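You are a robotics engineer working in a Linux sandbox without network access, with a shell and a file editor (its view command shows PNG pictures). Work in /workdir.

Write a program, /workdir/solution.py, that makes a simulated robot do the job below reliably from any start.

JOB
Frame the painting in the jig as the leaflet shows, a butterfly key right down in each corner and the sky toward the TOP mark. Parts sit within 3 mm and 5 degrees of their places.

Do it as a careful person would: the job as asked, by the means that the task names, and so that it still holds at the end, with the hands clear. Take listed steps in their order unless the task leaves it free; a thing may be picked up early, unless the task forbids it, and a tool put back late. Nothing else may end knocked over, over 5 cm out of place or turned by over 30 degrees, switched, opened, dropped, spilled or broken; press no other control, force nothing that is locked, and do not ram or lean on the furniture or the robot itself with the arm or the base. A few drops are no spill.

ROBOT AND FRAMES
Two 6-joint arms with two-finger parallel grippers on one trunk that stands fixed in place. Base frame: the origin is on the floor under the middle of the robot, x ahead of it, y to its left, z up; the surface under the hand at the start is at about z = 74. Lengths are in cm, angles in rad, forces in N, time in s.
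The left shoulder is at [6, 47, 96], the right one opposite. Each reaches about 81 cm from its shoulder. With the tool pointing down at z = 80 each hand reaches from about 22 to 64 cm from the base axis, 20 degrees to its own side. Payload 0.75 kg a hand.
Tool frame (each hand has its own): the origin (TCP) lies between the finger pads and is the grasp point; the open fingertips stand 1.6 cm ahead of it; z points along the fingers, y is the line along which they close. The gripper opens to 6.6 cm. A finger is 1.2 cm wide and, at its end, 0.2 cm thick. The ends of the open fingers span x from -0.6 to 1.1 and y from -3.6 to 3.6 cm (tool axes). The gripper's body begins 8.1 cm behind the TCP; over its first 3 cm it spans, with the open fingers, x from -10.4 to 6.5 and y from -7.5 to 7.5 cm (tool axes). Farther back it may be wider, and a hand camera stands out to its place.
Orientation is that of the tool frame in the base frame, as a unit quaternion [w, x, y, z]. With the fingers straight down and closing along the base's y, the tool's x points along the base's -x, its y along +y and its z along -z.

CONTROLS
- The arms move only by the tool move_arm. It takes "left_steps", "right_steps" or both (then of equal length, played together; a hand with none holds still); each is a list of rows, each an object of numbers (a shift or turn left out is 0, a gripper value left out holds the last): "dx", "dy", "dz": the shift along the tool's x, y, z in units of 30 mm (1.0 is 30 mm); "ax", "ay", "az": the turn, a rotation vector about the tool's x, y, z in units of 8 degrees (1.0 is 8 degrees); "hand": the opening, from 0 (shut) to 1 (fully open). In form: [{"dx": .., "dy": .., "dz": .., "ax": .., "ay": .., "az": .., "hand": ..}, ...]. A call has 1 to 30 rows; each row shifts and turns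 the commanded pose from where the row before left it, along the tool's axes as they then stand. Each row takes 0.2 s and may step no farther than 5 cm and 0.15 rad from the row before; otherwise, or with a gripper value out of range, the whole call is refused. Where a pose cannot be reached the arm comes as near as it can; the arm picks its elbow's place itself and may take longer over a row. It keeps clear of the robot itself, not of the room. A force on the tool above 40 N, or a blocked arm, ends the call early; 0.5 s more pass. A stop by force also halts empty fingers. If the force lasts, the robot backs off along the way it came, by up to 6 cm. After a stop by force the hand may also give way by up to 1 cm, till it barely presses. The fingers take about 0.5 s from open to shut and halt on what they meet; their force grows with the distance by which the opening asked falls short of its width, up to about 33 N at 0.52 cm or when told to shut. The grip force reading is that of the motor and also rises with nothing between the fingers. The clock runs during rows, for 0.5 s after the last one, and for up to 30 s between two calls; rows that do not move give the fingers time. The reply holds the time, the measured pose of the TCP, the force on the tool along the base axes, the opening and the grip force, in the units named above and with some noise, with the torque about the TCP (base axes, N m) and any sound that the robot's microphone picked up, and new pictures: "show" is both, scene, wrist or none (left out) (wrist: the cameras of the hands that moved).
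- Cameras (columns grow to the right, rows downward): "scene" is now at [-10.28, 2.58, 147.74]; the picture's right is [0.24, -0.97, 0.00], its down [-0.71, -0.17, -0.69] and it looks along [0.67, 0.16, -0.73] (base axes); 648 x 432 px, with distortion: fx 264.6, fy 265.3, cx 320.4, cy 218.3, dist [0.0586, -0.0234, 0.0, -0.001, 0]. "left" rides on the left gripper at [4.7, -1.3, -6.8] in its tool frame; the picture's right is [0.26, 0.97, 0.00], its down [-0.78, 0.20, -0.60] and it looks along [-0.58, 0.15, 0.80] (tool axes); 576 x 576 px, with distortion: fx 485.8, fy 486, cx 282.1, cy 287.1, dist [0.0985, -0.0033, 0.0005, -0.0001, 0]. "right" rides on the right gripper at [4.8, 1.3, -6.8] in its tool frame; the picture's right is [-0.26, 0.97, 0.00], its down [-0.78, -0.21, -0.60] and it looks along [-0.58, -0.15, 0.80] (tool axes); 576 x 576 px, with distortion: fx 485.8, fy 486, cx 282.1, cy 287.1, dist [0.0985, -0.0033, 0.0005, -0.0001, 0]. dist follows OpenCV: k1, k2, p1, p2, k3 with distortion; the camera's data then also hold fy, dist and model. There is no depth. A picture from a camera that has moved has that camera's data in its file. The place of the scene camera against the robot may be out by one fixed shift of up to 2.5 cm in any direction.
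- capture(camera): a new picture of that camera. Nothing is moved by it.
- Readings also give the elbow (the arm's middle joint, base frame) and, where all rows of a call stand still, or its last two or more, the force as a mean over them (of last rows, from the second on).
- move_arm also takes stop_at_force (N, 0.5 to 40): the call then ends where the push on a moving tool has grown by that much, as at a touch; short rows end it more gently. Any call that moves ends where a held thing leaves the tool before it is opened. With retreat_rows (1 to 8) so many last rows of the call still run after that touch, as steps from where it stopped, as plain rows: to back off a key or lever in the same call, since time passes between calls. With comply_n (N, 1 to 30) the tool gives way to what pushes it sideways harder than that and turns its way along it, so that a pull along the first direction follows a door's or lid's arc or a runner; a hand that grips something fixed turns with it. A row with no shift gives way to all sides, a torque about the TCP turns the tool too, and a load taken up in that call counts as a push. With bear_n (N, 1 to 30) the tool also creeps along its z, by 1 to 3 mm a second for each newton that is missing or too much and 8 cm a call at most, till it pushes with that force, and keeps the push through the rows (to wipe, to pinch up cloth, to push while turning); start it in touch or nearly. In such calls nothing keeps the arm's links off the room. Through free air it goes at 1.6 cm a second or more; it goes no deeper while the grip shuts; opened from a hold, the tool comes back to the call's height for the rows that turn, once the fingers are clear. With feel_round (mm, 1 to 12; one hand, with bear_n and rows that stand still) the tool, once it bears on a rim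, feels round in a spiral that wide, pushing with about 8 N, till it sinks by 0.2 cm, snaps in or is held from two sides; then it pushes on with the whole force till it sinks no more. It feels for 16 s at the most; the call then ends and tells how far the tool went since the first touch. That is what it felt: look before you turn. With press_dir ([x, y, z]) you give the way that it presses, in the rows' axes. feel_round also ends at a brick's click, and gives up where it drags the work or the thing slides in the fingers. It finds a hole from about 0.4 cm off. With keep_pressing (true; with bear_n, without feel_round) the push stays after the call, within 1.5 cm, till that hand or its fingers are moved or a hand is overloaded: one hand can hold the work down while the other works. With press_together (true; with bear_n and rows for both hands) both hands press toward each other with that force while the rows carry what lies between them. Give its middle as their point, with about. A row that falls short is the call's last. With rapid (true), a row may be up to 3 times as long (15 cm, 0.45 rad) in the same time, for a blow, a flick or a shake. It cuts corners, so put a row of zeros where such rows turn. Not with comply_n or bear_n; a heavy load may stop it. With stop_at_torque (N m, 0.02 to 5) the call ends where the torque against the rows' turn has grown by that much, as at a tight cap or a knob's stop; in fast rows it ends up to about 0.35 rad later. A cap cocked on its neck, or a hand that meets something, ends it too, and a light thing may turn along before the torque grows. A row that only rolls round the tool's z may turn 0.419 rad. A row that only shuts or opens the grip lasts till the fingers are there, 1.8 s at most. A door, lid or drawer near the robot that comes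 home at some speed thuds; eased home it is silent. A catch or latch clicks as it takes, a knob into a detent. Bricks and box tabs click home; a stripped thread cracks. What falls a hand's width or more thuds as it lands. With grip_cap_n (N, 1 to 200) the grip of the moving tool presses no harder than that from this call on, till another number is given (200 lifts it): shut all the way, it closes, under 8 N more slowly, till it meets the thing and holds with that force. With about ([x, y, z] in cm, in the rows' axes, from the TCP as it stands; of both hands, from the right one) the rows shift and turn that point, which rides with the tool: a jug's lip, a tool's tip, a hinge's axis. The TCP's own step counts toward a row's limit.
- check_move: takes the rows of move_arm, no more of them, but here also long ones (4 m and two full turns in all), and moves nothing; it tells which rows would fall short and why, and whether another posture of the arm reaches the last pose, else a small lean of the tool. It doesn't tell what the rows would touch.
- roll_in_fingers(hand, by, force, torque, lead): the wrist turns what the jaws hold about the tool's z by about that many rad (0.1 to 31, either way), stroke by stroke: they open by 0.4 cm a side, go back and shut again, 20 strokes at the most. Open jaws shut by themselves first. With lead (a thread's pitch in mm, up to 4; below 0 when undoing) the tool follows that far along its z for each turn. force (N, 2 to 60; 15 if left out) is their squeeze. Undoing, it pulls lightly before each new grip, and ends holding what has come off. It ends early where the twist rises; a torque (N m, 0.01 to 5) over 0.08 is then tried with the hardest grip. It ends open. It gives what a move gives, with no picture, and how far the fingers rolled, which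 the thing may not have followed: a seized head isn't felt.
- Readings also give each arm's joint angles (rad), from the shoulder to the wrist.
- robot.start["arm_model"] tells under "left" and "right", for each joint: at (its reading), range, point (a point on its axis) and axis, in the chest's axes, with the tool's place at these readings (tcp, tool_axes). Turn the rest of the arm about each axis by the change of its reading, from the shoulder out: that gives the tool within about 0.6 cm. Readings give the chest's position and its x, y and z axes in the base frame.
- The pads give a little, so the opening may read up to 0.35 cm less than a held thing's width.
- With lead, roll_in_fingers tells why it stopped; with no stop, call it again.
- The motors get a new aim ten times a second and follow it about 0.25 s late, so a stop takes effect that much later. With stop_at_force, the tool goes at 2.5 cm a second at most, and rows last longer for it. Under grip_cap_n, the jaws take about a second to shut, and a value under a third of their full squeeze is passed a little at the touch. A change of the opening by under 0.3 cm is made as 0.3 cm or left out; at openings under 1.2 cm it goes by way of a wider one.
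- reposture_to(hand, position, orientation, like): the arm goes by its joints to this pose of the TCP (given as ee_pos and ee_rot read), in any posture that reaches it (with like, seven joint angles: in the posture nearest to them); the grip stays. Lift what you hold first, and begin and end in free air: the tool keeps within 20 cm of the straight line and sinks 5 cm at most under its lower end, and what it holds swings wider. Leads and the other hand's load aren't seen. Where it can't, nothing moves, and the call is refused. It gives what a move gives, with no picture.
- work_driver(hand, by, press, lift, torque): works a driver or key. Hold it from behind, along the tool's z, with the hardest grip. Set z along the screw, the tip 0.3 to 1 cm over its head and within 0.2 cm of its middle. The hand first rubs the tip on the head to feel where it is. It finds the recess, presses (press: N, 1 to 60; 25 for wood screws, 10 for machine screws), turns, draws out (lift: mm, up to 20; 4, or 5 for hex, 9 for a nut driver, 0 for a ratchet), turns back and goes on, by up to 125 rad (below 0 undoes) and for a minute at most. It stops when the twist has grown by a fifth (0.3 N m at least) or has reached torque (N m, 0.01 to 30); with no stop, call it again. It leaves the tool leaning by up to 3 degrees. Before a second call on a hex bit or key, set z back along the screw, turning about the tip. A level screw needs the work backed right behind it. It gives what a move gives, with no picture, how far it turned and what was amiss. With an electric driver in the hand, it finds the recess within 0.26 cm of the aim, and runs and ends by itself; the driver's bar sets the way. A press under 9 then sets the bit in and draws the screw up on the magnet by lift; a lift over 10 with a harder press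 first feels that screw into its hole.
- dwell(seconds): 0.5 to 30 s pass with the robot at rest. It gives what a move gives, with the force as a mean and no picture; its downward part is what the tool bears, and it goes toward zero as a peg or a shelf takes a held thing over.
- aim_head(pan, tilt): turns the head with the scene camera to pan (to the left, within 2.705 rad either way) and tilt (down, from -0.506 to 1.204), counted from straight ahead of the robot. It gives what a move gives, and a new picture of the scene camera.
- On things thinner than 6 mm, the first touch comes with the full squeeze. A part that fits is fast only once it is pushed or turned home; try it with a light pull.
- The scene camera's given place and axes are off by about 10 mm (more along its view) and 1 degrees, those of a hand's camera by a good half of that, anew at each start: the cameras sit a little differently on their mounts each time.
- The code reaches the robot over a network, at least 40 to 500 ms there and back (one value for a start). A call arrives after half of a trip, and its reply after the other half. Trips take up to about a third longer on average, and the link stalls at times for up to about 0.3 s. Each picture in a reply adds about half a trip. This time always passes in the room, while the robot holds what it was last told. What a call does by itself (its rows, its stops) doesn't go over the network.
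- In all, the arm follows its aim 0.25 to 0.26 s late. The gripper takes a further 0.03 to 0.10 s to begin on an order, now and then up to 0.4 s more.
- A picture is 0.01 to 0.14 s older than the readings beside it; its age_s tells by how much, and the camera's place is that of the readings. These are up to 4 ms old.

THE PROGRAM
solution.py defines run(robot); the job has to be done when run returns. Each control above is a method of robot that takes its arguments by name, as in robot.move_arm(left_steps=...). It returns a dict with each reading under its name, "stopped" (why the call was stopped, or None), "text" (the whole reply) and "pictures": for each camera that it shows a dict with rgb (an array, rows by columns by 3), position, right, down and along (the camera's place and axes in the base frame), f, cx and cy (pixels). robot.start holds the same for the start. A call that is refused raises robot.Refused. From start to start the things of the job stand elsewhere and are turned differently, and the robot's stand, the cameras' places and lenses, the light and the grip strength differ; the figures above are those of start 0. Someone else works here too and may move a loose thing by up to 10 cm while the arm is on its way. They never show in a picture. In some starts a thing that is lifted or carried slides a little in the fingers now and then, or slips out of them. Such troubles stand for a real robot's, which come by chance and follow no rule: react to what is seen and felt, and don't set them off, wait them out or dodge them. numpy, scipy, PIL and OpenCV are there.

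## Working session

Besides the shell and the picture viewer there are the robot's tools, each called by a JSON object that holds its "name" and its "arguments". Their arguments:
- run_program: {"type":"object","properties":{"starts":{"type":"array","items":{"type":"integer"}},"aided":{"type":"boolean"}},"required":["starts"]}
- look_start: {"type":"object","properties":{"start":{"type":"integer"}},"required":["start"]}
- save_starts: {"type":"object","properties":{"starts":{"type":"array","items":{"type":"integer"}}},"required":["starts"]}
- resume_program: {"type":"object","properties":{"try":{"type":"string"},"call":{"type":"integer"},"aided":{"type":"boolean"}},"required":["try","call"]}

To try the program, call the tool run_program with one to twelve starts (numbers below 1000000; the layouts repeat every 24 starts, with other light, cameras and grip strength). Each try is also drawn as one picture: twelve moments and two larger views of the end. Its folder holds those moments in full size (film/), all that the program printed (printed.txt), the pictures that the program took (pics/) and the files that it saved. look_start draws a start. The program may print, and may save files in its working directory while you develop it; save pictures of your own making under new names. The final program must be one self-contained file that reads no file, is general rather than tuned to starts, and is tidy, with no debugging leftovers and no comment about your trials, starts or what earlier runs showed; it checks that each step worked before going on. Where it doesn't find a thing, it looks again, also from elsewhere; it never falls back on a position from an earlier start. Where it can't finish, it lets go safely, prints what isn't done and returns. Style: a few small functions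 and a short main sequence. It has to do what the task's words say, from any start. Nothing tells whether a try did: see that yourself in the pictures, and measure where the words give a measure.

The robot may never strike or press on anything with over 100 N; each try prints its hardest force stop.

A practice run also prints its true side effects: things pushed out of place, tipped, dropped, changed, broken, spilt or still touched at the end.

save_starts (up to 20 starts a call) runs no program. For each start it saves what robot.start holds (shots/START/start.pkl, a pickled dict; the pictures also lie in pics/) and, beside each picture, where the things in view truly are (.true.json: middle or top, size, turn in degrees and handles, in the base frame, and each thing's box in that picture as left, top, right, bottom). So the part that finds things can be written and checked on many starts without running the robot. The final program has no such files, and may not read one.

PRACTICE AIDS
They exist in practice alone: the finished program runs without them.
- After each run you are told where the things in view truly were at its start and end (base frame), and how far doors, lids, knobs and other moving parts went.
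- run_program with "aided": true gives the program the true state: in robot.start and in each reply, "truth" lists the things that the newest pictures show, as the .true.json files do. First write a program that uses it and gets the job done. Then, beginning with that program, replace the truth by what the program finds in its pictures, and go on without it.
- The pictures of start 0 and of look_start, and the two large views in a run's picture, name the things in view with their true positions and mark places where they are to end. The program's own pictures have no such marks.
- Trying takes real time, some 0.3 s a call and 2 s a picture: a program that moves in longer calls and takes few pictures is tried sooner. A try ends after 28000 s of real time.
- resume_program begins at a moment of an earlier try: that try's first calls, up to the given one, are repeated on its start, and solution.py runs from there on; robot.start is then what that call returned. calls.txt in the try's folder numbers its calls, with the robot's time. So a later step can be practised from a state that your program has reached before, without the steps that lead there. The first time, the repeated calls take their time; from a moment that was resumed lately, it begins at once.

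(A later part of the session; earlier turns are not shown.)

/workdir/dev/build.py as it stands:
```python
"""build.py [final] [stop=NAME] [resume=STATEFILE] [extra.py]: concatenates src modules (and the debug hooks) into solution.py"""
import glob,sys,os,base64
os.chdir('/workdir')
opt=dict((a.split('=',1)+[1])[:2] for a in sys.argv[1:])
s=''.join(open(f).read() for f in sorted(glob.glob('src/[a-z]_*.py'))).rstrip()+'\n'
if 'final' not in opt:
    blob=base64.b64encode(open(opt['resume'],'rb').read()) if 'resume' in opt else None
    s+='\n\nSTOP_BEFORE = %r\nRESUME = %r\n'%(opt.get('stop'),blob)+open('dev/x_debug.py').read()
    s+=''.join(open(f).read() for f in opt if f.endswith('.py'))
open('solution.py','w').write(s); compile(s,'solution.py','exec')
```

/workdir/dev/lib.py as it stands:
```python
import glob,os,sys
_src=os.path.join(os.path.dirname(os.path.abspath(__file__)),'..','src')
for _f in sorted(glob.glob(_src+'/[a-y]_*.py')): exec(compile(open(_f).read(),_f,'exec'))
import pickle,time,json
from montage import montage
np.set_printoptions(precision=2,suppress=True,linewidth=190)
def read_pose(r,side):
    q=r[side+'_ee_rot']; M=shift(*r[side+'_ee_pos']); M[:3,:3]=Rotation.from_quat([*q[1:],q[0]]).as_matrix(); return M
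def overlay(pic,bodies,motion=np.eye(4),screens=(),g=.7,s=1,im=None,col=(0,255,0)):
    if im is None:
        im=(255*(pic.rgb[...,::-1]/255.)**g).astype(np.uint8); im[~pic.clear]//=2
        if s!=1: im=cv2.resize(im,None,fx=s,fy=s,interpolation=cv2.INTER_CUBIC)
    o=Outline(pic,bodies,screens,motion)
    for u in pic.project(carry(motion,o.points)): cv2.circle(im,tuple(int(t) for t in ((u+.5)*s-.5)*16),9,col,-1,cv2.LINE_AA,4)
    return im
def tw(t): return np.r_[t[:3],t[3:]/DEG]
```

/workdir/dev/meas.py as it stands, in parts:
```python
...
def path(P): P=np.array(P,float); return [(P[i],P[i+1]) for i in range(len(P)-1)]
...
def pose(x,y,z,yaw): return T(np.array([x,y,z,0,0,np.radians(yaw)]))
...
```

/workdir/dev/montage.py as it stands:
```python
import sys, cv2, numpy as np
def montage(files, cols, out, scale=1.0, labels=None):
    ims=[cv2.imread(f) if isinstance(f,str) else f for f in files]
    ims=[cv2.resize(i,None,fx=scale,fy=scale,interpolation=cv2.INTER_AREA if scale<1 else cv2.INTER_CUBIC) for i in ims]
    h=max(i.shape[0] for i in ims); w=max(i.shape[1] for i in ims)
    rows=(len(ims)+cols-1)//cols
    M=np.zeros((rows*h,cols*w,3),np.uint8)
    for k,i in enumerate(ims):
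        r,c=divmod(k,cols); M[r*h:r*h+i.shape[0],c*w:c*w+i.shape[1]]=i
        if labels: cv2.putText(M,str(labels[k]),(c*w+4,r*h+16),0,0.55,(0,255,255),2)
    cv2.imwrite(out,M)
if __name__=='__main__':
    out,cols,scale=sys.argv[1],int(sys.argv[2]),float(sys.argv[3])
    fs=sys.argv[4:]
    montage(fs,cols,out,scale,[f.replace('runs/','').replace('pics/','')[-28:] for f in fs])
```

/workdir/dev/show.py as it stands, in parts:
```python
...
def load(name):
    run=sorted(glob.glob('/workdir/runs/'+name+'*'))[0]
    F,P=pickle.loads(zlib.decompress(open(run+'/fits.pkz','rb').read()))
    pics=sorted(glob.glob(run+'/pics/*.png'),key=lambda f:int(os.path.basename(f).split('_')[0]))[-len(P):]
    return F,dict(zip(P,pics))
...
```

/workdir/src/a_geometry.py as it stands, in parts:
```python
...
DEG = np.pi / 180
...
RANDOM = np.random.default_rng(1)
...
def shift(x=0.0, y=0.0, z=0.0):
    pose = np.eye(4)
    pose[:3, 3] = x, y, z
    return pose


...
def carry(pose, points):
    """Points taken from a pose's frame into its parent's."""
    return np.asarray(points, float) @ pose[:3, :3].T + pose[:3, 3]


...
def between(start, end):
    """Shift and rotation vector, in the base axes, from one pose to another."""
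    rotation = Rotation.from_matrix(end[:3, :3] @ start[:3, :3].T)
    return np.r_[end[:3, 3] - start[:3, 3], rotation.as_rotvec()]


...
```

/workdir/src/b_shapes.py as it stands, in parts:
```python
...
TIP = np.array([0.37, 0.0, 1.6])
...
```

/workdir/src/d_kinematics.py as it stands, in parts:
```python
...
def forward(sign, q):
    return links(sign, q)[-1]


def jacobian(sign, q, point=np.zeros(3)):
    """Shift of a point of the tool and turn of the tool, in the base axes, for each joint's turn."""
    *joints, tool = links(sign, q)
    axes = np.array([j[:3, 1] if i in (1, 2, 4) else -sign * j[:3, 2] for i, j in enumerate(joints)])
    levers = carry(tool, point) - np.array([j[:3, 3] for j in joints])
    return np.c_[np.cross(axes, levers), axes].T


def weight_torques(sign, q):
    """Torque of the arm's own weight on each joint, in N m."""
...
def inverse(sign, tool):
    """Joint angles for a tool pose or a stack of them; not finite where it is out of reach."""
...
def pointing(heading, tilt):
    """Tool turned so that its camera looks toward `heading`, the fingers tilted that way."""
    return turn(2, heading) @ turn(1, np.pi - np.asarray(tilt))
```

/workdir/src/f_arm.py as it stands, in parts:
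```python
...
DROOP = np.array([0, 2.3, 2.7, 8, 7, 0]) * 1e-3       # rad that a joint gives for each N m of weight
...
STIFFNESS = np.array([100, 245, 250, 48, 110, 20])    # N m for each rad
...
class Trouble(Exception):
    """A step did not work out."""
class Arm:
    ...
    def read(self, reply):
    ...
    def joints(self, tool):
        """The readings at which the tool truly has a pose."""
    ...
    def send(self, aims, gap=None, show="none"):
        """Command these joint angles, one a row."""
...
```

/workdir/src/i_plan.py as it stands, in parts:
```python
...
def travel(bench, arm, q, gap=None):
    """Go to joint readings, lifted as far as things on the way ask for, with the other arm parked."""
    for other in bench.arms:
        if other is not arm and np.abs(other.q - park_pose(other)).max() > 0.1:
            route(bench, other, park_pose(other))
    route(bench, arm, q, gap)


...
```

View /workdir/dev/m.png

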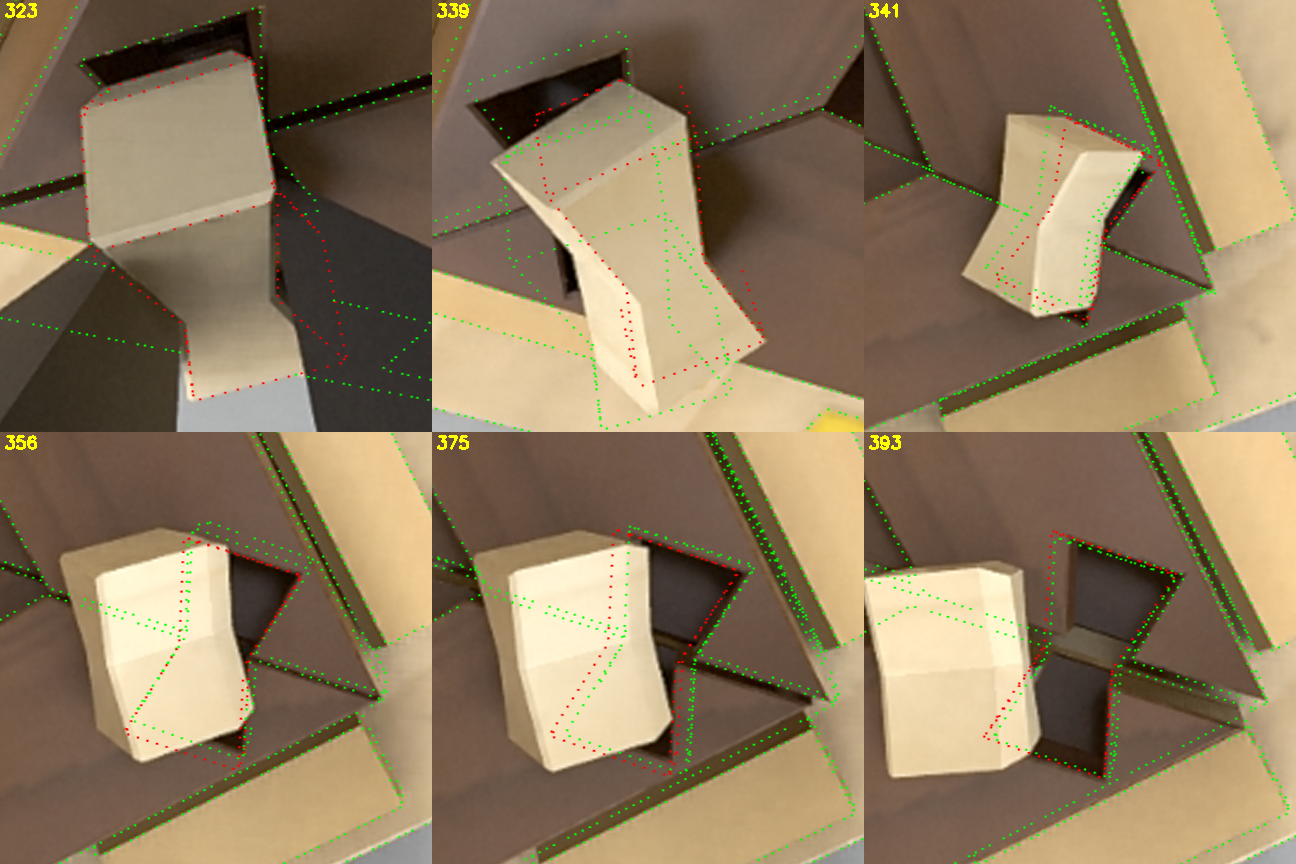

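```bash
cd /workdir; ls runs/01[0-3]*/*.pkl runs/009*/*.pkl; cat runs/013_start12/printed.txt | head -40 | cut -c1-250; python3 - <<'E'
import sys; sys.path.insert(0,'dev')
from lib import *
L=pickle.load(open('runs/013_start12/fine.pkl','rb'))
a0,q0=L[0][1],L[0][2]
print(q0)
for tag,a,q,F,T,c in L:
    d=between(forward(1,a),forward(1,q)); d0=between(forward(1,a0),forward(1,q0))
    print(tag,((a-a0)*1e3).round(1)[2],((q-q0)*1e3).round(1),F,T)
E
```

```text
runs/011_start12/fine.pkl
runs/012_start12/fine.pkl
runs/013_start12/fine.pkl
clock: 292.4
left_ee_pos: [38.62, 9.61, 81.23]
left_ee_rot: [-0.109, -0.004, 0.994, 0.024]
left_contact_force: [1.3, -0.2, 0.3]
left_mean force: [0.63, -0.98, 0.44]
left_ft_torque: [-0.01, -0.02, 0.07]
left_finger_gap: 0.0
left_finger_force: 20.3
left_joint angles: [0.805, 0.803, 0.0, 1.175, 0.127, 1.354, 0.773]
left_elbow: [23.8, 28.49, 112.52]
right_ee_pos: [25.71, -50.04, 102.07]
right_ee_rot: [0.001, 0.0, 1.0, 0.0]
right_contact_force: [0.5, 0.6, -0.4]
right_mean force: [-0.19, -0.21, 0.02]
right_ft_torque: [0.03, 0.02, 0.01]
right_finger_gap: 6.6
right_finger_force: 0.0
right_joint angles: [-0.152, -0.527, 0.0, 2.194, 0.0, 1.473, -0.154]
right_elbow: [-3.79, -45.49, 124.9]
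left joints allow a turn about the tool's z of: [3.665, -2.269]
chest position: [-0.01, -0.01, 96.01]
chest axes: [[1.0, 0.0, 0.0], [0.0, 1.0, 0.0], [0.0, 0.0, 1.0]]
head pan, tilt: [-0.002, 0.848]
clock: 303.8
left_ee_pos: [37.82, 10.44, 80.14]
left_ee_rot: [-0.121, 0.0, 0.992, 0.035]
left_contact_force: [3.1, -3.2, -0.5]
left_ft_torque: [-0.01, 0.07, 0.02]
left_finger_gap: 0.0
left_finger_force: 20.4
left_joint angles: [0.803, 0.803, 0.0, 1.218, 0.127, 1.344, 0.761]
left_elbow: [23.9, 28.49, 112.51]
right_ee_pos: [25.71, -50.04, 102.07]
right_ee_rot: [0.001, 0.0, 1.0, 0.0]
right_contact_force: [0.2, -1.3, -0.1]
right_ft_torque: [-0.02, 0.03, -0.01]
right_finger_gap: 6.6
right_finger_force: 0.0
right_joint angles: [-0.152, -0.527, 0.0, 2.194, 0.0, 1.473, -0.154]
right_elbow: [-3.79, -45.49, 124.9]
[0.81 0.8  1.08 0.12 1.36 0.75]
plai 0.0 [0. 0. 0. 0. 0. 0.] [-0.9  0.6  1.2] [ 0.05  0.01 -0.05]
plai 2.5 [0. 0. 0. 0. 0. 0.] [-1.2  0.7  1.1] [ 0.04  0.01 -0.07]
plai 5.0 [ 0.  0.  4.  0. -7.  0.] [ 1.3 -2.5  0.8] [ 0.03  0.01 -0.06]
plai 7.5 [  0.   0.  14.   3. -12.   0.] [-1.1  0.1  0.8] [-0.05 -0.05 -0.08]
plai 10.0 [ 0.  0. 13.  3. -3.  4.] [0.4 0.2 0.6] [ 0.02  0.06 -0.05]
plai 12.5 [ 0.  2. 14.  3. -9.  4.] [ 2.  -1.7  0.3] [ 0.03  0.05 -0.02]
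plai 15.0 [ 0.  2. 14.  3. -3.  5.] [-3.2  1.5  1.6] [-0.05 -0.03 -0.02]
plai 17.5 [ 0.  2. 14.  3. -3.  5.] [-1.2  0.2  0.8] [-0.02  0.04 -0.03]
plai 20.0 [ 0.  2. 21.  3. -9.  5.] [ 2.8 -2.2  0.5] [ 0.02  0.09 -0.02]
plai 22.5 [ 0.  2. 21.  3.  0.  7.] [-2.6  2.6 -0.1] [-0.06 -0.04 -0.05]
plai 25.0 [-1.  2. 21.  3.  0.  7.] [0.1 0.  0.4] [ 0.    0.04 -0.04]
plai 27.5 [-1.  2. 23.  3. -5.  7.] [ 1.1 -1.8  0.1] [ 0.04  0.05 -0.05]
plai 30.0 [ -1.   2.  32.   3. -12.   7.] [ 2.2 -2.1  0.2] [-0.02  0.04 -0.04]
plai 32.5 [-1.  2. 32.  2. -3.  7.] [-1.2  1.2 -0.1] [-0.07 -0.06  0.01]
w20 35.0 [-1.  2. 34.  5. -9. 14.] [-1.1  0.2  1.6] [-0.04 -0.07  0.03]
w20 37.5 [-1.  3. 34.  3.  0. 16.] [0.5 0.2 0.2] [0.04 0.03 0.01]
w20 40.0 [-1.  3. 37.  7. -5. 16.] [-1.4 -0.1  0.9] [-0.01 -0.04  0.04]
w20 42.5 [-1.  3. 39.  5. -3. 11.] [ 0.6 -1.3  0. ] [ 0.   -0.05  0.06]
w20 45.0 [-1.  3. 39.  3.  2. 12.] [-2.4  2.4  0.7] [-0.04 -0.03  0.11]
w20 47.5 [-1.  3. 44.  5. -3. 12.] [-0.6 -0.3 -0.4] [-0.02 -0.06  0.04]
w20 50.0 [-1.  3. 44.  2. -3. 11.] [ 0.7 -1.5  1.7] [ 0.   -0.05  0.06]
w20 52.5 [-1.  5. 44.  3.  2.  9.] [-1.1  1.6  0.8] [ 0.02 -0.06  0.06]
w20 55.0 [-1.  5. 51.  5. -2. 14.] [-0.7  0.3  0.9] [ 0.05 -0.02  0.01]
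w20 57.5 [-1.  5. 54.  3.  2. 14.] [-2.3  2.4  0.1] [-0.06 -0.08 -0.03]
w20 60.0 [-1.  5. 54.  2.  0. 14.] [-0.1  1.   0.6] [0.01 0.02 0.01]
w20 62.5 [-1.  5. 56.  5. -2. 14.] [ 0.1 -0.3 -0.2] [ 0.01 -0.1   0.06]
w20 65.0 [-1.  5. 58.  3. -2. 11.] [ 0.1 -0.8  0.5] [-0.02 -0.09  0.07]
w20 67.5 [-1.  5. 58.  5.  2. 11.] [0.  0.  0.5] [0.05 0.01 0.02]
w40 70.0 [-1.  5. 61.  3.  4. 14.] [ 1.2 -1.2  0.9] [0.05 0.01 0.04]
w40 72.5 [-1.  5. 61.  3.  0. 18.] [ 0.1 -1.   0.4] [-0.05 -0.03  0.08]
w40 75.0 [-1.  5. 67.  0.  0. 16.] [ 1.1 -1.4  0.1] [-0.02  0.    0.07]
w40 77.5 [-1.  5. 70.  2. -3. 14.] [ 1.4 -2.2  0.3] [-0.01  0.04  0.03]
w40 80.0 [-1.  5. 70.  2.  0. 14.] [0.4 2.  0.5] [-0.01 -0.08  0.04]
w40 82.5 [-1.  7. 70.  3.  4. 12.] [ 0.2 -1.3  0.7] [-0.05 -0.09  0.04]
w40 85.0 [-1.  7. 77.  3.  2. 16.] [-1.7  1.1 -0.4] [ 0.02 -0.02  0.01]
w40 87.5 [-1.  7. 81.  2. -3. 19.] [0.7 0.1 0.5] [-0.01  0.03  0.09]
w40 90.0 [-1.  7. 82.  3. -5. 12.] [ 2.7 -2.2  0.1] [0.08 0.02 0.06]
w40 92.5 [-1.  7. 82.  3.  2. 16.] [-1.3  0.2  0.2] [-0.01 -0.06  0.07]
w40 95.0 [-1.  7. 86.  3.  2. 18.] [-1.   1.7  0.6] [ 0.02 -0.02  0.  ]
w40 97.5 [-1.  7. 86.  3.  7. 14.] [-3.3  2.7  0.3] [-0.03 -0.04  0.07]
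w40 100.0 [-1.  7. 89.  3.  7. 11.] [-3.1  3.1  0. ] [-0.03 -0.09  0.03]
w40 102.5 [-1.  7. 95.  3. -2. 21.] [ 1.3 -0.2  0.3] [-0.01 -0.02  0.07]
repo 105.0 [ -1.   7. 100.   3.  -5.  11.] [ 0.6 -1.   0.4] [-0.02 -0.06  0.03]
repo 107.5 [ -1.   7. 103.   3.  -5.  11.] [ 2.2 -3.   0.4] [ 0.07 -0.01  0.03]
repo 110.0 [ -1.   7. 107.   3.  -9.  11.] [ 1.9 -2.2 -0.1] [0.03 0.02 0.03]
repo 112.5 [ -1.   7. 112.   3. -14.   9.] [ 2.2 -2.7  0.5] [0.06 0.   0.04]
repo 115.0 [ -3.   7. 114.   7. -12.   9.] [ 0.6 -1.1 -0.5] [-0.07 -0.07  0.03]
repo 117.5 [ -3.   7. 117.   7. -12.   9.] [ 2.4 -2.9  0.2] [0.05 0.02 0.04]
repo 120.0 [ -3.   7. 123.   5. -16.   9.] [ 2.8 -2.9  0.4] [0.02 0.05 0.03]
repo 122.5 [ -3.   7. 123.   3.   0.   9.] [-3.3  3.   0.2] [-0.03  0.02  0.01]
repo 125.0 [ -3.   7. 121.   3.   2.   9.] [-0.3  0.4  1. ] [ 0.02  0.04 -0.03]
repo 127.5 [ -3.   7. 121.   3.  -5.   9.] [ 2.4 -2.2 -0.6] [ 0.    0.04 -0.01]
repo 130.0 [ -3.   7. 123.   3.  -7.   9.] [ 2.6 -1.1 -0.2] [0.01 0.04 0.02]
repo 132.5 [ -3.   7. 133.   3. -12.   9.] [ 1.8 -2.5 -0.1] [0.03 0.04 0.03]
repo 135.0 [ -3.   7. 138.   5. -10.   9.] [-0.3 -0.6 -0.5] [-0.01 -0.05  0.09]
repo 137.5 [ -3.   7. 138.   3. -12.   9.] [ 3.1 -3.2 -0.5] [-0.01  0.07  0.02]ls: cannot access 'runs/009*/*.pkl': No such file or directory
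```

```bash
cd /workdir; cat runs/014_start12/pics/321_right.json | tr -d ' \n' | cut -c1-700; echo; python3 - <<'E'
import sys; sys.path.insert(0,'dev')
from lib import *
L=pickle.load(open('runs/013_start12/fine.pkl','rb'))
a0,q0=L[0][1],L[0][2]
for tag,a,q,F,T,c in L[:30]+L[42:]:
    J=jacobian(1,q); tau=J[:3].T@F*0.01+J[3:].T@T
    est=q-tau/STIFFNESS-DROOP*weight_torques(1,q)
    d=between(forward(1,a),forward(1,est))
    print(tag,((a-a0)*1e3).round(1)[2],((est-a)*1e3).round(0),d[:3],(d[3:]*1e3).round(0))
E
```

```text
{"position":[49.22,-25.49,94.05],"right":[-0.9826,0.096,-0.1596],"down":[0.0729,0.9868,0.145],"along":[0.1714,0.1308,-0.9765],"f":485.8,"cx":282.1,"cy":287.1,"fy":486.0,"dist":[0.0985,-0.0033,0.0005,-0.0001,0],"model":"radial","age_s":0.037}

plai 0.0 [ 3. -7. -4. -4.  4. -6.] [ 0.03 -0.12  0.49] [ -4.  -8. -10.]
plai 2.5 [ 1. -7. -7. -4.  3. -5.] [ 0.14 -0.14  0.58] [ -6. -11.  -8.]
plai 5.0 [ 0. -6. -1. -7.  4. -5.] [0.09 0.06 0.34] [ 1. -7. -8.]
plai 7.5 [-0. -7.  3. -3. -7. -4.] [ 0.15 -0.05  0.3 ] [ -6. -10.  -3.]
plai 10.0 [ 6. -8. -0.  1.  3. -2.] [-0.24 -0.26  0.43] [-5. -3. -8.]
plai 12.5 [ 6. -5.  1.  0.  2. -3.] [-0.25 -0.22  0.26] [ -3.  -2. -10.]
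plai 15.0 [-3. -5. -7. -6. -2. -2.] [ 0.41 -0.02  0.43] [ -6. -14.  -0.]
plai 17.5 [ 0. -6. -8. -4.  1. -2.] [ 0.23 -0.13  0.51] [ -6. -11.  -3.]
plai 20.0 [ 8. -4.  2. -0.  3. -2.] [-0.35 -0.23  0.19] [ -0.   0. -10.]
plai 22.5 [ 3. -9. -9.  0.  1.  2.] [ 0.14 -0.35  0.72] [-13. -12.  -1.]
plai 25.0 [ 4. -6. -7. -1.  6.  1.] [-0.02 -0.23  0.53] [-5. -5. -4.]
plai 27.5 [ 1. -6. -6. -2.  5.  1.] [ 0.09 -0.12  0.47] [-4. -7. -1.]
plai 30.0 [ 5. -5.  2. -1. -0.  1.] [-0.16 -0.14  0.2 ] [-1. -3. -4.]
plai 32.5 [ 3. -8. -6. -1.  1. -1.] [ 0.06 -0.26  0.56] [-8. -9. -5.]
w20 35.0 [ 0. -4. -4. -1. -4.  5.] [ 0.17 -0.15  0.28] [-6. -9.  4.]
w20 37.5 [ 6. -6. -7.  2.  7.  7.] [-0.17 -0.34  0.49] [-4. -3.  0.]
w20 40.0 [-2. -4. -7. -1.  0.  6.] [ 0.25 -0.1   0.4 ] [-6. -8.  8.]
w20 42.5 [ 2. -5. -5. -0.  7. -0.] [-0.02 -0.14  0.41] [-3. -3. -3.]
w20 45.0 [  3.  -6. -13.  -1.   3.  -1.] [ 0.15 -0.38  0.65] [-11. -12.  -5.]
w20 47.5 [ 1. -7. -8. -0.  4.  2.] [ 0.14 -0.18  0.54] [-7. -7.  1.]
w20 50.0 [ 2. -1. -6. -4.  7. -0.] [ 0.03 -0.05  0.22] [ 2. -3. -4.]
w20 52.5 [  5.  -3. -14.   2.   5.  -2.] [-0.   -0.44  0.53] [-10.  -6.  -8.]
w20 55.0 [ 2. -2. -8.  1.  3.  5.] [ 0.04 -0.22  0.33] [-5. -4.  3.]
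w20 57.5 [  2.  -5. -11.   1.   4.   8.] [ 0.1  -0.31  0.54] [-8. -8.  5.]
w20 60.0 [  7.  -3. -10.   1.   5.   5.] [-0.11 -0.4   0.43] [-6. -5. -2.]
w20 62.5 [  3.  -4. -10.   2.   6.   3.] [-0.02 -0.31  0.46] [-7. -3. -1.]
w20 65.0 [ 2. -2. -9. -2.  7. -0.] [ 0.06 -0.15  0.35] [-2. -4. -4.]
w20 67.5 [  4.  -3. -13.   2.   8.   1.] [ 0.   -0.33  0.5 ] [-6. -4. -3.]
w40 70.0 [  5.  -1. -10.  -1.  13.   3.] [-0.14 -0.18  0.34] [ 2.  2. -3.]
w40 72.5 [  1.  -2. -13.  -4.   9.   6.] [ 0.18 -0.18  0.47] [-2. -7.  3.]
repo 105.0 [ 3.  0. -6. -1.  5.  1.] [-0.02 -0.14  0.15] [ 0. -2. -2.]
repo 107.5 [ 2.  1. -3. -2.  8.  1.] [-0.12  0.02  0.02] [ 6.  3. -4.]
repo 110.0 [ 4. -0. -3. -2.  3.  1.] [-0.1  -0.12  0.08] [ 1. -1. -4.]
repo 112.5 [ 3.  2.  1. -2. -1. -2.] [-0.12 -0.06 -0.11] [ 2. -0. -6.]
repo 115.0 [ 0. -1. -3.  2. -2.  0.] [ 0.05 -0.14  0.13] [-5. -3.  1.]
repo 117.5 [ 1.  1.  1.  2.  1. -2.] [-0.13 -0.02 -0.07] [ 1.  4. -3.]
repo 120.0 [ 3.  2.  5. -0. -2. -1.] [-0.2   0.02 -0.22] [ 3.  3. -3.]
repo 122.5 [-1. -4. -8. -1. -1.  1.] [ 0.27 -0.18  0.37] [ -8. -10.   1.]
repo 125.0 [ 1.  0. -7. -0.  8.  2.] [-0.   -0.09  0.19] [ 1.  0. -0.]
repo 127.5 [ 3. -1. -6. -0.  8.  1.] [-0.09 -0.13  0.21] [ 1.  1. -3.]
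repo 130.0 [ 8. -0. -7.  3.  5. -0.] [-0.24 -0.39  0.21] [-4.  0. -7.]
repo 132.5 [ 0.  0.  1. -3.  0. -1.] [-0.01  0.06 -0.04] [ 3. -1. -3.]
repo 135.0 [-1. -2.  0. -1. -2. -4.] [ 0.08 -0.01  0.09] [-3. -3. -3.]
repo 137.5 [ 3.  0.  3. -2.  3.  0.] [-0.18  0.05 -0.08] [ 6.  3. -4.]
```

```bash
cd /workdir; cat > dev/x_fine.py <<'E'
def fill(bench, place):
    L = []
    def log(tag, arm, r, goal): L.append((tag, arm.side, arm.aim.copy(), goal.copy(), {k: v for k, v in r.items() if k not in ('pictures', 'text')}))
    BACK = np.array([16, 45, 30, 12, 14, 20]) * 1e-3
    for arm, head, tilt, off in ((bench.arms[1], 45, 20, (7, -7, 7)), (bench.arms[1], -135, -15, (-7, -7, 7)), (bench.arms[0], 0, -20, (3, 5, 7))):
        T = shift(*bench.jig.pose[:3, 3] + off) @ pointing(head * DEG, tilt * DEG) @ shift(*-TIP)
        try: q = arm.joints(T)
        except Trouble: continue
        travel(bench, arm, q, 0)
        for trial in range(3):
            goal = shift(*RANDOM.normal(size=3) * .3) @ forward(arm.sign, q)
            way = np.where(np.linalg.solve(jacobian(arm.sign, q), [0, 0, -1, 0, 0, 0]) < 0, -1, 1)
            for i in range(5):
                miss = carry(goal, TIP) - carry(forward(arm.sign, arm.q), TIP)
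                a = inverse(arm.sign, shift(*miss) @ forward(arm.sign, arm.aim))
                r = arm.send([a - BACK * way * s for s in (1, 1, .5, .2, 0, 0, 0)]); log('set', arm, r, goal)
            for i in range(4):
                goal = shift(z=-.2) @ goal; a = inverse(arm.sign, shift(z=-.2) @ forward(arm.sign, arm.aim))
                r = arm.send([a, a, a]); log('down', arm, r, goal)
        for axis in range(2):
            for i in range(24):
                d = np.eye(3)[axis] * (.1 if i < 12 else -.1); goal = shift(*d) @ goal; a = inverse(arm.sign, shift(*d) @ forward(arm.sign, arm.aim))
                r = arm.send([a, a]); log('xy'[axis], arm, r, goal)
    pickle.dump(L, open('fine.pkl', 'wb'))
    raise Trouble('done')
E
python3 dev/build.py resume=runs/014_start12/state_275.pkz dev/x_fine.py
```

```text
(no output)
```

{"name": "resume_program", "arguments": {"try": "014_start12", "call": 275}}

```text
start 12: the program ran to its end; ended at 724 s after 233 calls; force stops 0; side effects: none; picture: runs/016_start12/film.png
truly, at the start (base frame, cm): walnut rail middle [30.1, 24.8, 74.9], turned 8.0 degrees; butterfly key middle [57.7, -1.5, 74.8], turned 54.0 degrees; walnut rail middle [29.5, 35.1, 74.9], turned 14.0 degrees; butterfly key middle [48.6, -18.4, 74.8], turned -110.0 degrees; walnut rail middle [36.3, 47.3, 74.9], turned 5.0 degrees; butterfly key middle [52.7, -7.0, 74.8], turned 71.0 degrees; walnut rail middle [49.0, 31.3, 74.9], turned -124.0 degrees; butterfly key middle [51.7, -26.0, 74.8], turned 60.0 degrees; barn panel middle [32.5, -25.0, 75.0], turned -44.0 degrees; spruce panel middle [34.6, -12.6, 75.0], turned -102.0 degrees; floor slat middle [30.7, 54.3, 74.7], turned -1.0 degrees; floor slat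 middle [30.7, 60.9, 74.7], turned 1.0 degrees; carrier end middle [46.0, 60.5, 81.5], turned -180.0 degrees; floor slat middle [30.7, 67.5, 74.7], turned 0.0 degrees
truly, at the end (base frame, cm): walnut rail middle [47.2, 8.0, 76.1], turned 90.0 degrees; butterfly key middle [57.7, -1.5, 74.8], turned 54.0 degrees; walnut rail middle [40.2, 15.0, 76.1], turned 180.0 degrees; butterfly key middle [48.6, -18.4, 74.8], turned -110.0 degrees; walnut rail middle [40.1, 1.1, 76.1], turned 0.0 degrees; butterfly key middle [52.7, -7.0, 74.8], turned 71.0 degrees; walnut rail middle [33.2, 8.2, 76.1], turned -90.0 degrees; butterfly key middle [51.7, -26.0, 74.8], turned 60.0 degrees; barn panel middle [32.5, -25.0, 75.0], turned -44.0 degrees; spruce panel middle [34.6, -12.6, 75.0], turned -102.0 degrees; floor slat middle [30.7, 54.3, 74.7], turned -1.0 degrees; floor slat middle [30.7, 60.9, 74.7], turned 1.0 degrees; carrier end middle [46.0, 60.5, 81.5], turned -180.0 degrees; floor slat middle [30.7, 67.5, 74.7], turned 0.0 degrees; bit holder middle [26.7, 75.5, 74.8], turned 0.0 degrees; handle key middle [28.1, 84.2, 77.3], turned 0.0 degrees
Stopped: done
```

```bash
cd /workdir; cat > dev/t_fine5.py <<'E'
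import sys; sys.path.insert(0,'dev')
from lib import *
L=pickle.load(open(glob.glob('runs/%s*/fine.pkl'%sys.argv[1])[0],'rb'))
D=[];last=None
for tag,side,a,goal,r in L:
    sg=1 if side=='left' else -1; q=np.delete(r[side+'_joint angles'],2); P=read_pose(r,side)
    D.append(between(forward(sg,q),P))
    m=carry(goal,TIP)-carry(forward(sg,q),TIP); m2=carry(goal,TIP)-carry(P,TIP)
    if tag in ('set','down'):
        if tag=='set' and last!='set': print(); print(side[0],end=' ')
        print('|' if tag!=last else '','%3.0f%4.0f%4.0f,'%tuple(100*m),end='')
    elif len(sys.argv)>2: print(tag,m,((q-a)*1e3).round(0),np.array(r[side+'_contact_force']))
    last=tag
D=np.array(D); print(); print('ee - FK sd',D[:100].std(0)*[1,1,1,1e3,1e3,1e3], np.diff(D[:100],axis=0).std(0)*[1,1,1,1e3,1e3,1e3])
E
python3 dev/t_fine5.py 016; python3 dev/t_fine5.py 016 1 | grep "^[xy]" | head -48
```

```text
r | -66   1 -48,   2   2  -6,  15 -13  -8,  -3  21  27, -15 -10 -26,|  -6   1  -5,  -9  -4 -27, -11  -4 -19, -12  -5 -22,
r |  -7  -2   8,   7 -16 -16,  -2  10  13,   9   8  -2, -14 -10 -25,| -11  -1 -13,  -8   2 -18,  -7   3   3,  -3   7  -4,
r |  -1 -12  -6,   3   0  12,   1   6  -6,  -9  -1 -10,   8  -1   5,|  10   1  11,  14   6  22,  10   0  11,  11   1   4,
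r |  36 -57-150,   2   2  11,  -4   1  -5,  -6   4  -0,   0  -0  -0,|   1   0   3,  -2  -7 -10,  -0  -2  -8,   3   2   2,
r |   2  -6  -5,  10   1  -1, -11 -10  -7,  14   1  14,  -8   7   1,| -12   4  -3, -10   7  -7,  -9   7  -7, -17  14 -12,
r |   5 -11   2,  10   9   2,  -4  -3  19,  -5  -1 -17,   5   1   5,|   6  -0  -3,   2  -3  -5,  -7   3  -5,  -6   4  -4,
l | -23  53 -31,   6   3 -16,  -8  -4   3,  -6  -6   5,   9   1  -2,|  10   0   5,   6   3   2,  10  -1   9,  16  -5  13,
l |  -3  19 -11,   2  -6   6,   0  -4 -12,   2   2   1,   4  -5  10,|  15 -13  29,  15 -19  24,  10 -15   5,   8 -14  18,
l |  -4   2  -3,  -1   9   3, -10  11 -26,  -3 -12  10,  17   3   2,|  10   2   2,  11   1  -1,   8   3   7,   7   4  -2,
ee - FK sd [0.03 0.03 0.04 1.28 1.21 1.12] [0.04 0.04 0.06 1.78 1.47 1.31]
x [0.4  0.07 0.37] [-2. 10. 20. -0. -3.  1.] [-2.9 -4.   0.5]
x [0.51 0.09 0.65] [-0. 14. 21. -1. -3.  3.] [-4.8 -5.6 -0.5]
x [0.6  0.03 0.57] [ 1. 13. 19.  0.  1.  4.] [-4.8 -5.7  1.3]
x [0.7  0.03 0.57] [ 3. 10. 25. -1. -2.  5.] [-4.4 -5.6  0.9]
x [ 0.76 -0.03  0.62] [ 4. 11. 26. -1. -5.  5.] [-6.1 -4.8  0.7]
x [ 0.77 -0.18  0.54] [ 5. 13. 20. -0. -2.  5.] [-6.  -5.8  0.6]
x [ 0.76 -0.11  0.75] [ 5. 19. 14. -1.  5.  4.] [-4.4 -6.5  0.6]
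x [ 0.74 -0.05  0.73] [ 4. 18. 14. -2.  6.  4.] [-4.7 -5.5  1.4]
x [ 0.68 -0.04  0.65] [ 3. 17. 14. -2.  6.  2.] [-6.1 -6.5  1.1]
x [ 0.69 -0.14  0.59] [ 5. 19.  8. -3. 10.  2.] [-4.9 -5.9  0.1]
x [ 0.79 -0.17  0.64] [ 6. 18. 12. -3.  7.  4.] [-5.1 -5.   1. ]
x [ 0.64 -0.13  0.64] [ 4. 21.  6. -2. 10.  2.] [-5.6 -4.3  0.8]
x [ 0.54 -0.13  0.64] [ 2. 24. -0. -1. 13.  1.] [-0.4 -0.7  0.8]
x [ 0.4  -0.15  0.63] [ 1. 27. -6. -2. 13. -1.] [1.5 3.  0.5]
x [ 0.38 -0.06  0.9 ] [-0. 30. -2. -1.  9. -3.] [2.7 3.6 0.8]
x [ 0.31 -0.02  0.97] [-2. 33. -6. -0. 12. -4.] [ 3.4  3.6 -0.4]
x [0.26 0.03 1.12] [-3. 36. -7.  1. 10. -6.] [4.  3.9 0.2]
x [0.25 0.19 1.37] [-4. 38. -5. -1. 12. -4.] [4.7 5.1 0.1]
x [0.26 0.21 1.58] [-5. 41. -4.  0.  9. -5.] [ 5.2  5.1 -1. ]
x [0.23 0.31 1.72] [-6. 44. -5.  1. 11. -5.] [ 6.3  4.9 -0.6]
x [0.27 0.32 1.84] [-6. 45. -3. -0.  9. -4.] [ 5.1  6.9 -1. ]
x [0.36 0.35 2.04] [-5. 48. -2.  1.  9. -4.] [ 5.4  6.3 -1.6]
x [0.24 0.32 1.91] [-6. 49. -8.  1. 12. -6.] [ 4.7  6.6 -1.6]
y [0.33 0.38 1.95] [-5. 45. -0. -0.  9. -5.] [ 2.4  2.7 -2.1]
y [0.38 0.44 1.95] [-6. 42.  7.  0.  5. -5.] [ 2.2  3.6 -1.8]
y [0.36 0.52 1.82] [-7. 36. 13.  1.  2. -5.] [ 0.5 -0.5 -1.5]
y [0.47 0.59 1.81] [-6. 33. 19.  0.  3. -6.] [-1.8 -2.2 -1.4]
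y [0.46 0.48 1.53] [-5. 29. 17.  1.  5. -5.] [-1.9 -2.9 -0.7]
y [0.31 0.41 1.17] [-6. 26. 13.  1.  6. -6.] [-4.  -4.3 -0.5]
y [0.25 0.43 1.01] [-7. 22. 14.  2.  5. -7.] [-3.7 -5.7  0.3]
y [0.34 0.44 0.93] [-6. 19. 18.  2.  5. -7.] [-3.9 -5.8  0.5]
y [0.25 0.33 0.57] [-6. 15. 14.  2.  7. -7.] [-4.6 -6.1  0.2]
y [0.19 0.42 0.65] [-8. 15. 17.  1.  6. -8.] [-4.3 -5.9 -0.1]
y [0.21 0.35 0.67] [-7. 17. 15.  1.  5. -7.] [-4.7 -6.9  0.1]
y [0.28 0.33 0.76] [-6. 17. 17.  2.  3. -6.] [-3.6 -4.3  0.5]
y [0.28 0.23 0.76] [-5. 21. 10.  1.  7. -5.] [-2.5 -3.5  0.5]
y [0.28 0.13 0.76] [-4. 24.  3.  1. 11. -4.] [-0.4 -1.   0. ]
y [0.28 0.03 0.76] [-2. 28. -5.  0. 14. -3.] [ 2.7  2.4 -0.4]
y [0.35 0.01 0.97] [-1. 32. -5.  0. 12. -2.] [2.9 4.  0.1]
y [ 0.4  -0.03  1.18] [-0. 35. -5. -0. 10. -0.] [ 3.3  5.3 -0.6]
y [0.54 0.03 1.56] [ 1. 39.  1. -1.  6.  1.] [ 4.6  4.8 -2. ]
y [ 0.57 -0.02  1.63] [ 2. 42. -4. -1. 10.  2.] [ 4.4  6.5 -2.1]
y [0.68 0.   1.92] [ 3. 46. -2. -2.  8.  3.] [ 5.3  7.1 -1.7]
y [ 0.73 -0.04  1.96] [ 4. 47. -4. -2.  9.  2.] [ 5.3  7.3 -2.5]
y [ 0.77 -0.09  1.88] [ 5. 47. -5. -3. 11.  2.] [ 5.   6.9 -1.6]
y [ 0.78 -0.03  1.91] [ 5. 45. -1. -1.  9.  3.] [ 5.8  6.9 -1. ]
y [ 0.84 -0.06  1.96] [ 6. 47. -3. -2. 11.  4.] [ 5.4  6.8 -2.3]
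x [0.09 0.18 0.16] [ 5. 11.  9. -1.  1. -1.] [ 0.  -0.4  1.2]
```

```bash
cd /workdir; cat > dev/t_fine6.py <<'E'
import sys; sys.path.insert(0,'dev')
from lib import *
L=pickle.load(open(glob.glob('runs/%s*/fine.pkl'%sys.argv[1])[0],'rb'))
def refine(sg,q,P):
    J=jacobian(sg,q); W=np.r_[[1/.01]*3,[1/6e-4]*3]
    A=np.r_[J*W[:,None],np.eye(6)/6e-4]; b=np.r_[between(forward(sg,q),P)*W,np.zeros(6)]
    return q+np.linalg.lstsq(A,b,rcond=None)[0]
rows=[]
for tag,side,a,goal,r in L:
    sg=1 if side=='left' else -1; q=np.delete(r[side+'_joint angles'],2); P=read_pose(r,side)
    q2=refine(sg,q,P); F=np.array(r.get(side+'_mean force',r[side+'_contact_force'])); T=np.array(r[side+'_ft_torque'])
    J=jacobian(sg,q2); tau=J[:3].T@F*0.01+J[3:].T@T
    rows.append((tag,sg,a,q2,q,tau,goal,P))
if __name__=='__main__':
    lo,hi=int(sys.argv[2]),int(sys.argv[3])
    a0,q0=rows[lo][2],rows[lo][3]
    np.set_printoptions(formatter={'float':lambda v:'%5.1f'%v})
    for tag,sg,a,q,qr,tau,goal,P in rows[lo:hi]: print('%4s'%tag,(a-a0)*1e3,(q-q0)*1e3,tau[[0,1,2,4]],'%5.1f'%((q-q0)[[1,2,4]].sum()*1e3))
E
python3 dev/t_fine6.py 016 0 52
```

```text
 set [  0.0   0.0   0.0   0.0   0.0   0.0] [  0.0   0.0   0.0   0.0   0.0   0.0] [ -0.2  -1.2  -0.9  -0.3]   0.0
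 set [  9.1 -13.8  42.9  -5.3 -28.7  12.5] [  9.7 -12.9  38.5  -5.6 -23.2  13.5] [ -0.2  -1.0  -0.7  -0.2]   2.5
 set [  9.2 -11.9  41.1  -5.4 -28.9  12.5] [ 12.0 -11.0  33.0  -7.7 -20.4  16.7] [ -0.2  -1.1  -0.9  -0.3]   1.5
 set [  5.6 -11.3  42.9  -3.7 -31.3   8.3] [  5.3  -9.2  40.4  -2.6 -23.4   8.4] [ -0.1  -0.8  -0.3   0.0]   7.8
 set [  8.5  -8.0  27.2  -4.7 -18.8  11.2] [  7.6  -8.9  24.9  -0.7 -15.8   7.5] [  0.1  -1.0  -0.8  -0.3]   0.1
down [  8.5  -5.7  29.5  -4.9 -23.5  11.4] [  7.7  -7.0  31.7  -0.2 -21.2   7.9] [ -0.2  -0.7  -0.2   0.1]   3.5
down [  8.5  -3.3  31.8  -5.0 -28.2  11.7] [  7.7  -6.0  31.1  -0.0 -25.0   7.6] [ -0.3  -1.1  -0.8  -0.3]   0.1
down [  8.5  -0.9  34.0  -5.2 -32.9  11.9] [  8.0  -3.1  32.7  -0.2 -31.3   8.0] [  0.1  -1.0  -0.7  -0.2]  -1.7
down [  8.5   1.6  36.2  -5.3 -37.5  12.2] [  8.0   0.5  32.9  -0.9 -34.3   8.1] [ -0.1  -1.2  -0.8  -0.2]  -0.8
 set [ 16.7 -24.3  65.0  -9.6 -39.9  22.5] [ 16.6 -17.9  51.4  -9.6 -26.2  19.6] [ -0.2  -0.5   0.0   0.2]   7.3
 set [ 17.4 -28.0  69.3  -9.9 -40.6  23.4] [ 19.1 -27.9  65.2 -14.0 -40.6  22.5] [ -0.2  -1.0  -0.8  -0.2]  -3.4
 set [ 14.6 -29.7  78.1  -8.8 -47.8  20.3] [ 13.8 -25.1  66.6  -4.7 -39.0  13.5] [ -0.0  -1.0  -0.6  -0.1]   2.5
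 set [ 16.0 -28.6  71.5  -9.3 -42.3  21.7] [ 15.7 -28.4  66.2  -6.7 -33.7  16.4] [ -0.2  -0.7  -0.2   0.0]   4.1
 set [ 15.7 -23.1  61.8  -9.0 -38.1  21.1] [ 14.5 -23.0  51.2  -3.4 -27.6  13.2] [ -0.1  -0.9  -0.7  -0.2]   0.6
down [ 15.7 -20.6  64.0  -9.1 -42.7  21.4] [ 14.8 -21.2  57.7  -4.9 -35.3  15.0] [ -0.2  -1.0  -0.8  -0.3]   1.2
down [ 15.7 -18.1  66.2  -9.3 -47.4  21.6] [ 15.0 -20.8  62.9  -4.9 -40.4  15.2] [ -0.2  -1.0  -0.8  -0.3]   1.7
down [ 15.7 -15.6  68.3  -9.5 -52.0  21.9] [ 15.0 -14.2  62.8  -5.0 -44.3  17.0] [ -0.1  -0.7  -0.4   0.0]   4.3
down [ 15.7 -13.1  70.3  -9.6 -56.6  22.2] [ 14.9 -12.2  63.9  -5.0 -46.1  16.1] [ -0.2  -0.8  -0.3   0.1]   5.6
 set [ 12.7 -17.7  53.8  -7.4 -35.6  17.2] [ 13.1 -20.4  52.4  -6.8 -33.7  15.5] [ -0.0  -1.0  -0.8  -0.2]  -1.7
 set [ 11.5 -21.5  62.9  -6.9 -41.0  16.1] [ 13.1 -23.9  64.8 -10.2 -42.6  16.0] [ -0.2  -1.0  -0.9  -0.3]  -1.7
 set [ 11.2 -22.0  59.7  -6.6 -37.3  15.4] [ 11.3 -25.8  61.1  -4.9 -35.7  13.2] [  0.0  -0.8  -0.6  -0.2]  -0.5
 set [ 11.6 -19.0  55.9  -6.9 -36.4  16.0] [ 11.3 -21.0  52.6  -7.2 -32.0  13.6] [ -0.3  -1.3  -0.9  -0.3]  -0.4
 set [ 12.8 -20.9  63.1  -7.6 -41.7  17.7] [ 12.8 -23.3  61.0  -7.6 -38.2  16.9] [ -0.1  -1.1  -0.8  -0.3]  -0.5
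down [ 12.8 -18.4  65.2  -7.8 -46.3  18.0] [ 12.6 -22.3  66.5  -7.1 -43.9  17.2] [ -0.0  -1.2  -0.9  -0.3]   0.3
down [ 12.8 -15.9  67.4  -8.0 -50.9  18.2] [ 12.9 -16.1  66.2  -7.2 -44.8  16.6] [ -0.2  -0.6   0.0   0.3]   5.3
down [ 12.8 -13.3  69.4  -8.1 -55.5  18.5] [ 13.1 -14.8  66.8  -7.6 -48.8  16.7] [ -0.3  -0.7  -0.3   0.1]   3.2
down [ 12.8 -10.8  71.4  -8.3 -60.1  18.7] [ 13.2 -13.9  71.4  -6.7 -57.2  16.5] [ -0.3  -1.3  -1.0  -0.3]   0.4
   x [ 11.4  -8.0  66.0  -7.5 -57.6  16.9] [ 13.4 -11.6  71.7  -7.2 -56.7  15.8] [ -0.0  -0.8  -0.2   0.1]   3.3
   x [ 10.0  -5.2  60.6  -6.7 -55.0  15.0] [ 13.4  -8.7  72.1  -5.2 -54.4  16.5] [ -0.3   0.3   1.1   0.8]   9.0
   x [  8.6  -2.4  55.2  -5.9 -52.5  13.1] [ 13.4  -2.9  66.2  -4.9 -51.0  16.8] [  0.0   1.3   2.2   1.4]  12.3
   x [  7.3   0.5  49.7  -5.1 -49.9  11.3] [ 12.7  -0.3  59.5  -3.7 -45.6  15.5] [ -0.1   0.1   1.5   1.2]  13.7
   x [  5.9   3.3  44.2  -4.3 -47.3   9.4] [ 12.6  -0.3  59.5  -3.5 -46.0  14.3] [ -0.2   0.4   1.7   1.3]  13.2
   x [  4.5   6.2  38.6  -3.5 -44.6   7.6] [ 12.7   3.4  55.6  -3.0 -46.0  13.1] [  0.9   0.6   1.8   1.3]  12.9
   x [  3.1   9.1  33.0  -2.7 -42.0   5.7] [ 12.3   8.6  44.1  -1.7 -40.4  10.6] [  0.5   0.7   2.0   1.4]  12.3
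   x [  1.7  12.1  27.3  -2.0 -39.3   3.9] [ 10.9  16.1  31.4  -1.4 -31.1   8.1] [ -0.5   0.7   1.9   1.4]  16.4
   x [  0.4  15.0  21.6  -1.2 -36.6   2.1] [  9.5  18.0  25.9  -2.0 -26.3   6.4] [ -0.0   0.1   1.5   1.2]  17.6
   x [ -1.0  18.0  15.8  -0.4 -33.9   0.3] [  7.2  20.4  20.8  -0.9 -24.6   3.0] [  0.2   0.5   2.0   1.5]  16.6
   x [ -2.4  21.0  10.0   0.3 -31.1  -1.5] [  6.9  26.4   8.1  -1.0 -18.3   1.4] [ -0.1   0.9   2.0   1.4]  16.2
   x [ -3.7  24.1   4.1   1.1 -28.3  -3.3] [  6.6  27.4   6.3  -0.6 -17.7   1.1] [  0.4   0.3   1.5   1.2]  16.1
   x [ -2.4  21.0  10.0   0.3 -31.1  -1.5] [  6.3  27.5   5.9  -0.2 -17.8   1.7] [  0.9   0.4   1.5   1.2]  15.6
   x [ -1.0  18.0  15.8  -0.4 -33.9   0.3] [  6.2  27.6   5.8  -0.2 -17.9   1.7] [ -0.1  -0.4  -0.0   0.1]  15.5
   x [  0.4  15.0  21.6  -1.2 -36.6   2.1] [  5.9  27.2   6.2  -0.1 -19.3   1.7] [  0.5  -0.7  -1.0  -0.6]  14.2
   x [  1.7  12.1  27.3  -2.0 -39.3   3.9] [  6.2  27.3  15.5  -0.8 -26.6   2.0] [  0.2  -1.1  -1.5  -0.8]  16.2
   x [  3.1   9.1  33.0  -2.7 -42.0   5.7] [  6.4  27.7  17.3  -1.3 -26.7   2.7] [ -0.1  -0.3  -1.1  -0.8]  18.3
   x [  4.5   6.2  38.6  -3.5 -44.6   7.6] [  6.3  27.7  23.2  -1.2 -30.1   1.9] [ -0.3  -0.8  -1.5  -1.0]  20.7
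   x [  5.9   3.3  44.2  -4.3 -47.3   9.4] [  6.8  27.7  29.3  -2.6 -31.8   5.9] [ -0.1  -1.0  -1.9  -1.2]  25.2
   x [  7.3   0.5  49.7  -5.1 -49.9  11.3] [  6.4  27.4  36.9  -3.3 -37.5   6.8] [ -0.4  -0.3  -1.6  -1.2]  26.8
   x [  8.6  -2.4  55.2  -5.9 -52.5  13.1] [  6.9  26.9  39.8  -3.9 -37.8   8.5] [ -1.0  -0.7  -1.9  -1.4]  28.9
   x [ 10.0  -5.2  60.6  -6.7 -55.0  15.0] [  8.9  26.3  49.0  -4.3 -42.0  11.4] [  0.4  -0.6  -2.0  -1.5]  33.3
   x [ 11.4  -8.0  66.0  -7.5 -57.6  16.9] [ 10.5  25.3  53.7  -4.7 -45.0  13.4] [  0.1  -0.2  -1.7  -1.4]  34.0
   x [ 12.8 -10.8  71.4  -8.3 -60.1  18.7] [ 10.7  24.6  54.2  -4.6 -45.0  13.5] [  0.5  -0.1  -1.7  -1.4]  33.8
   y [ 14.0  -7.4  64.9  -8.8 -56.9  20.0] [ 12.5  23.4  55.4  -6.4 -44.5  14.9] [  0.0   0.7  -0.3  -0.6]  34.2
```

```bash
cd /workdir; cat > dev/x_fine.py <<'E'
def fill(bench, place):
    L = []
    def log(tag, arm, r, goal): L.append((tag, arm.side, arm.aim.copy(), goal.copy(), {k: v for k, v in r.items() if k not in ('pictures', 'text')}))
    BACK = np.array([25, 60, 60, 25, 40, 30]) * 1e-3
    arm = bench.arms[1]
    T = shift(*bench.jig.pose[:3, 3] + (7, -7, 8)) @ pointing(45 * DEG, 20 * DEG) @ shift(*-TIP)
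    q = arm.joints(T); travel(bench, arm, q, 0); P0 = forward(arm.sign, arm.aim)
    way = np.array([1, 1, 1, 1, -1, 1])
    pats = {'P1': (.5, 1, 1, 0, 0, 0), 'P2': (.5, 1, 1, .5, 0, 0, 0), 'P5': (.5, 1, 1, *np.linspace(.9, 0, 10), 0, 0),
            'P4': (.5, -.45, .4, -.35, .3, -.25, .2, -.15, .1, -.05, 0, 0), 'P6': (.5, 1, 1, 0, 0, 0, 0, 0, 0, 0, 0, 0)}
    for tag, pat in pats.items():
        for trial in range(12):
            goal = shift(*RANDOM.normal(size=3) * .2 * (trial > 2)) @ P0; a = inverse(arm.sign, goal)
            r = arm.send([a - BACK * way * s for s in pat]); log(tag, arm, r, goal)
    pickle.dump(L, open('fine.pkl', 'wb'))
    raise Trouble('done')
E
python3 dev/build.py resume=runs/014_start12/state_275.pkz dev/x_fine.py; cat > dev/t_fine7.py <<'E'
exec(open('dev/t_fine6.py').read().split("if __name__")[0])
np.set_printoptions(formatter={'float':lambda v:'%5.1f'%v})
for t in dict.fromkeys(r[0] for r in rows):
    R=[r for r in rows if r[0]==t]
    dq=np.array([r[3]-r[2] for r in R])*1e3; dp=np.array([carry(forward(r[1],r[3]),TIP)-carry(r[6],TIP) for r in R])*10
    print(t,'mean',dq.mean(0),'sd',dq.std(0),'tip mm',dp.mean(0),'sd',dp.std(0))
    if t in sys.argv:
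        for a,b in zip(dq,dp): print('   ',a,b)
E
```

```text
(no output)
```

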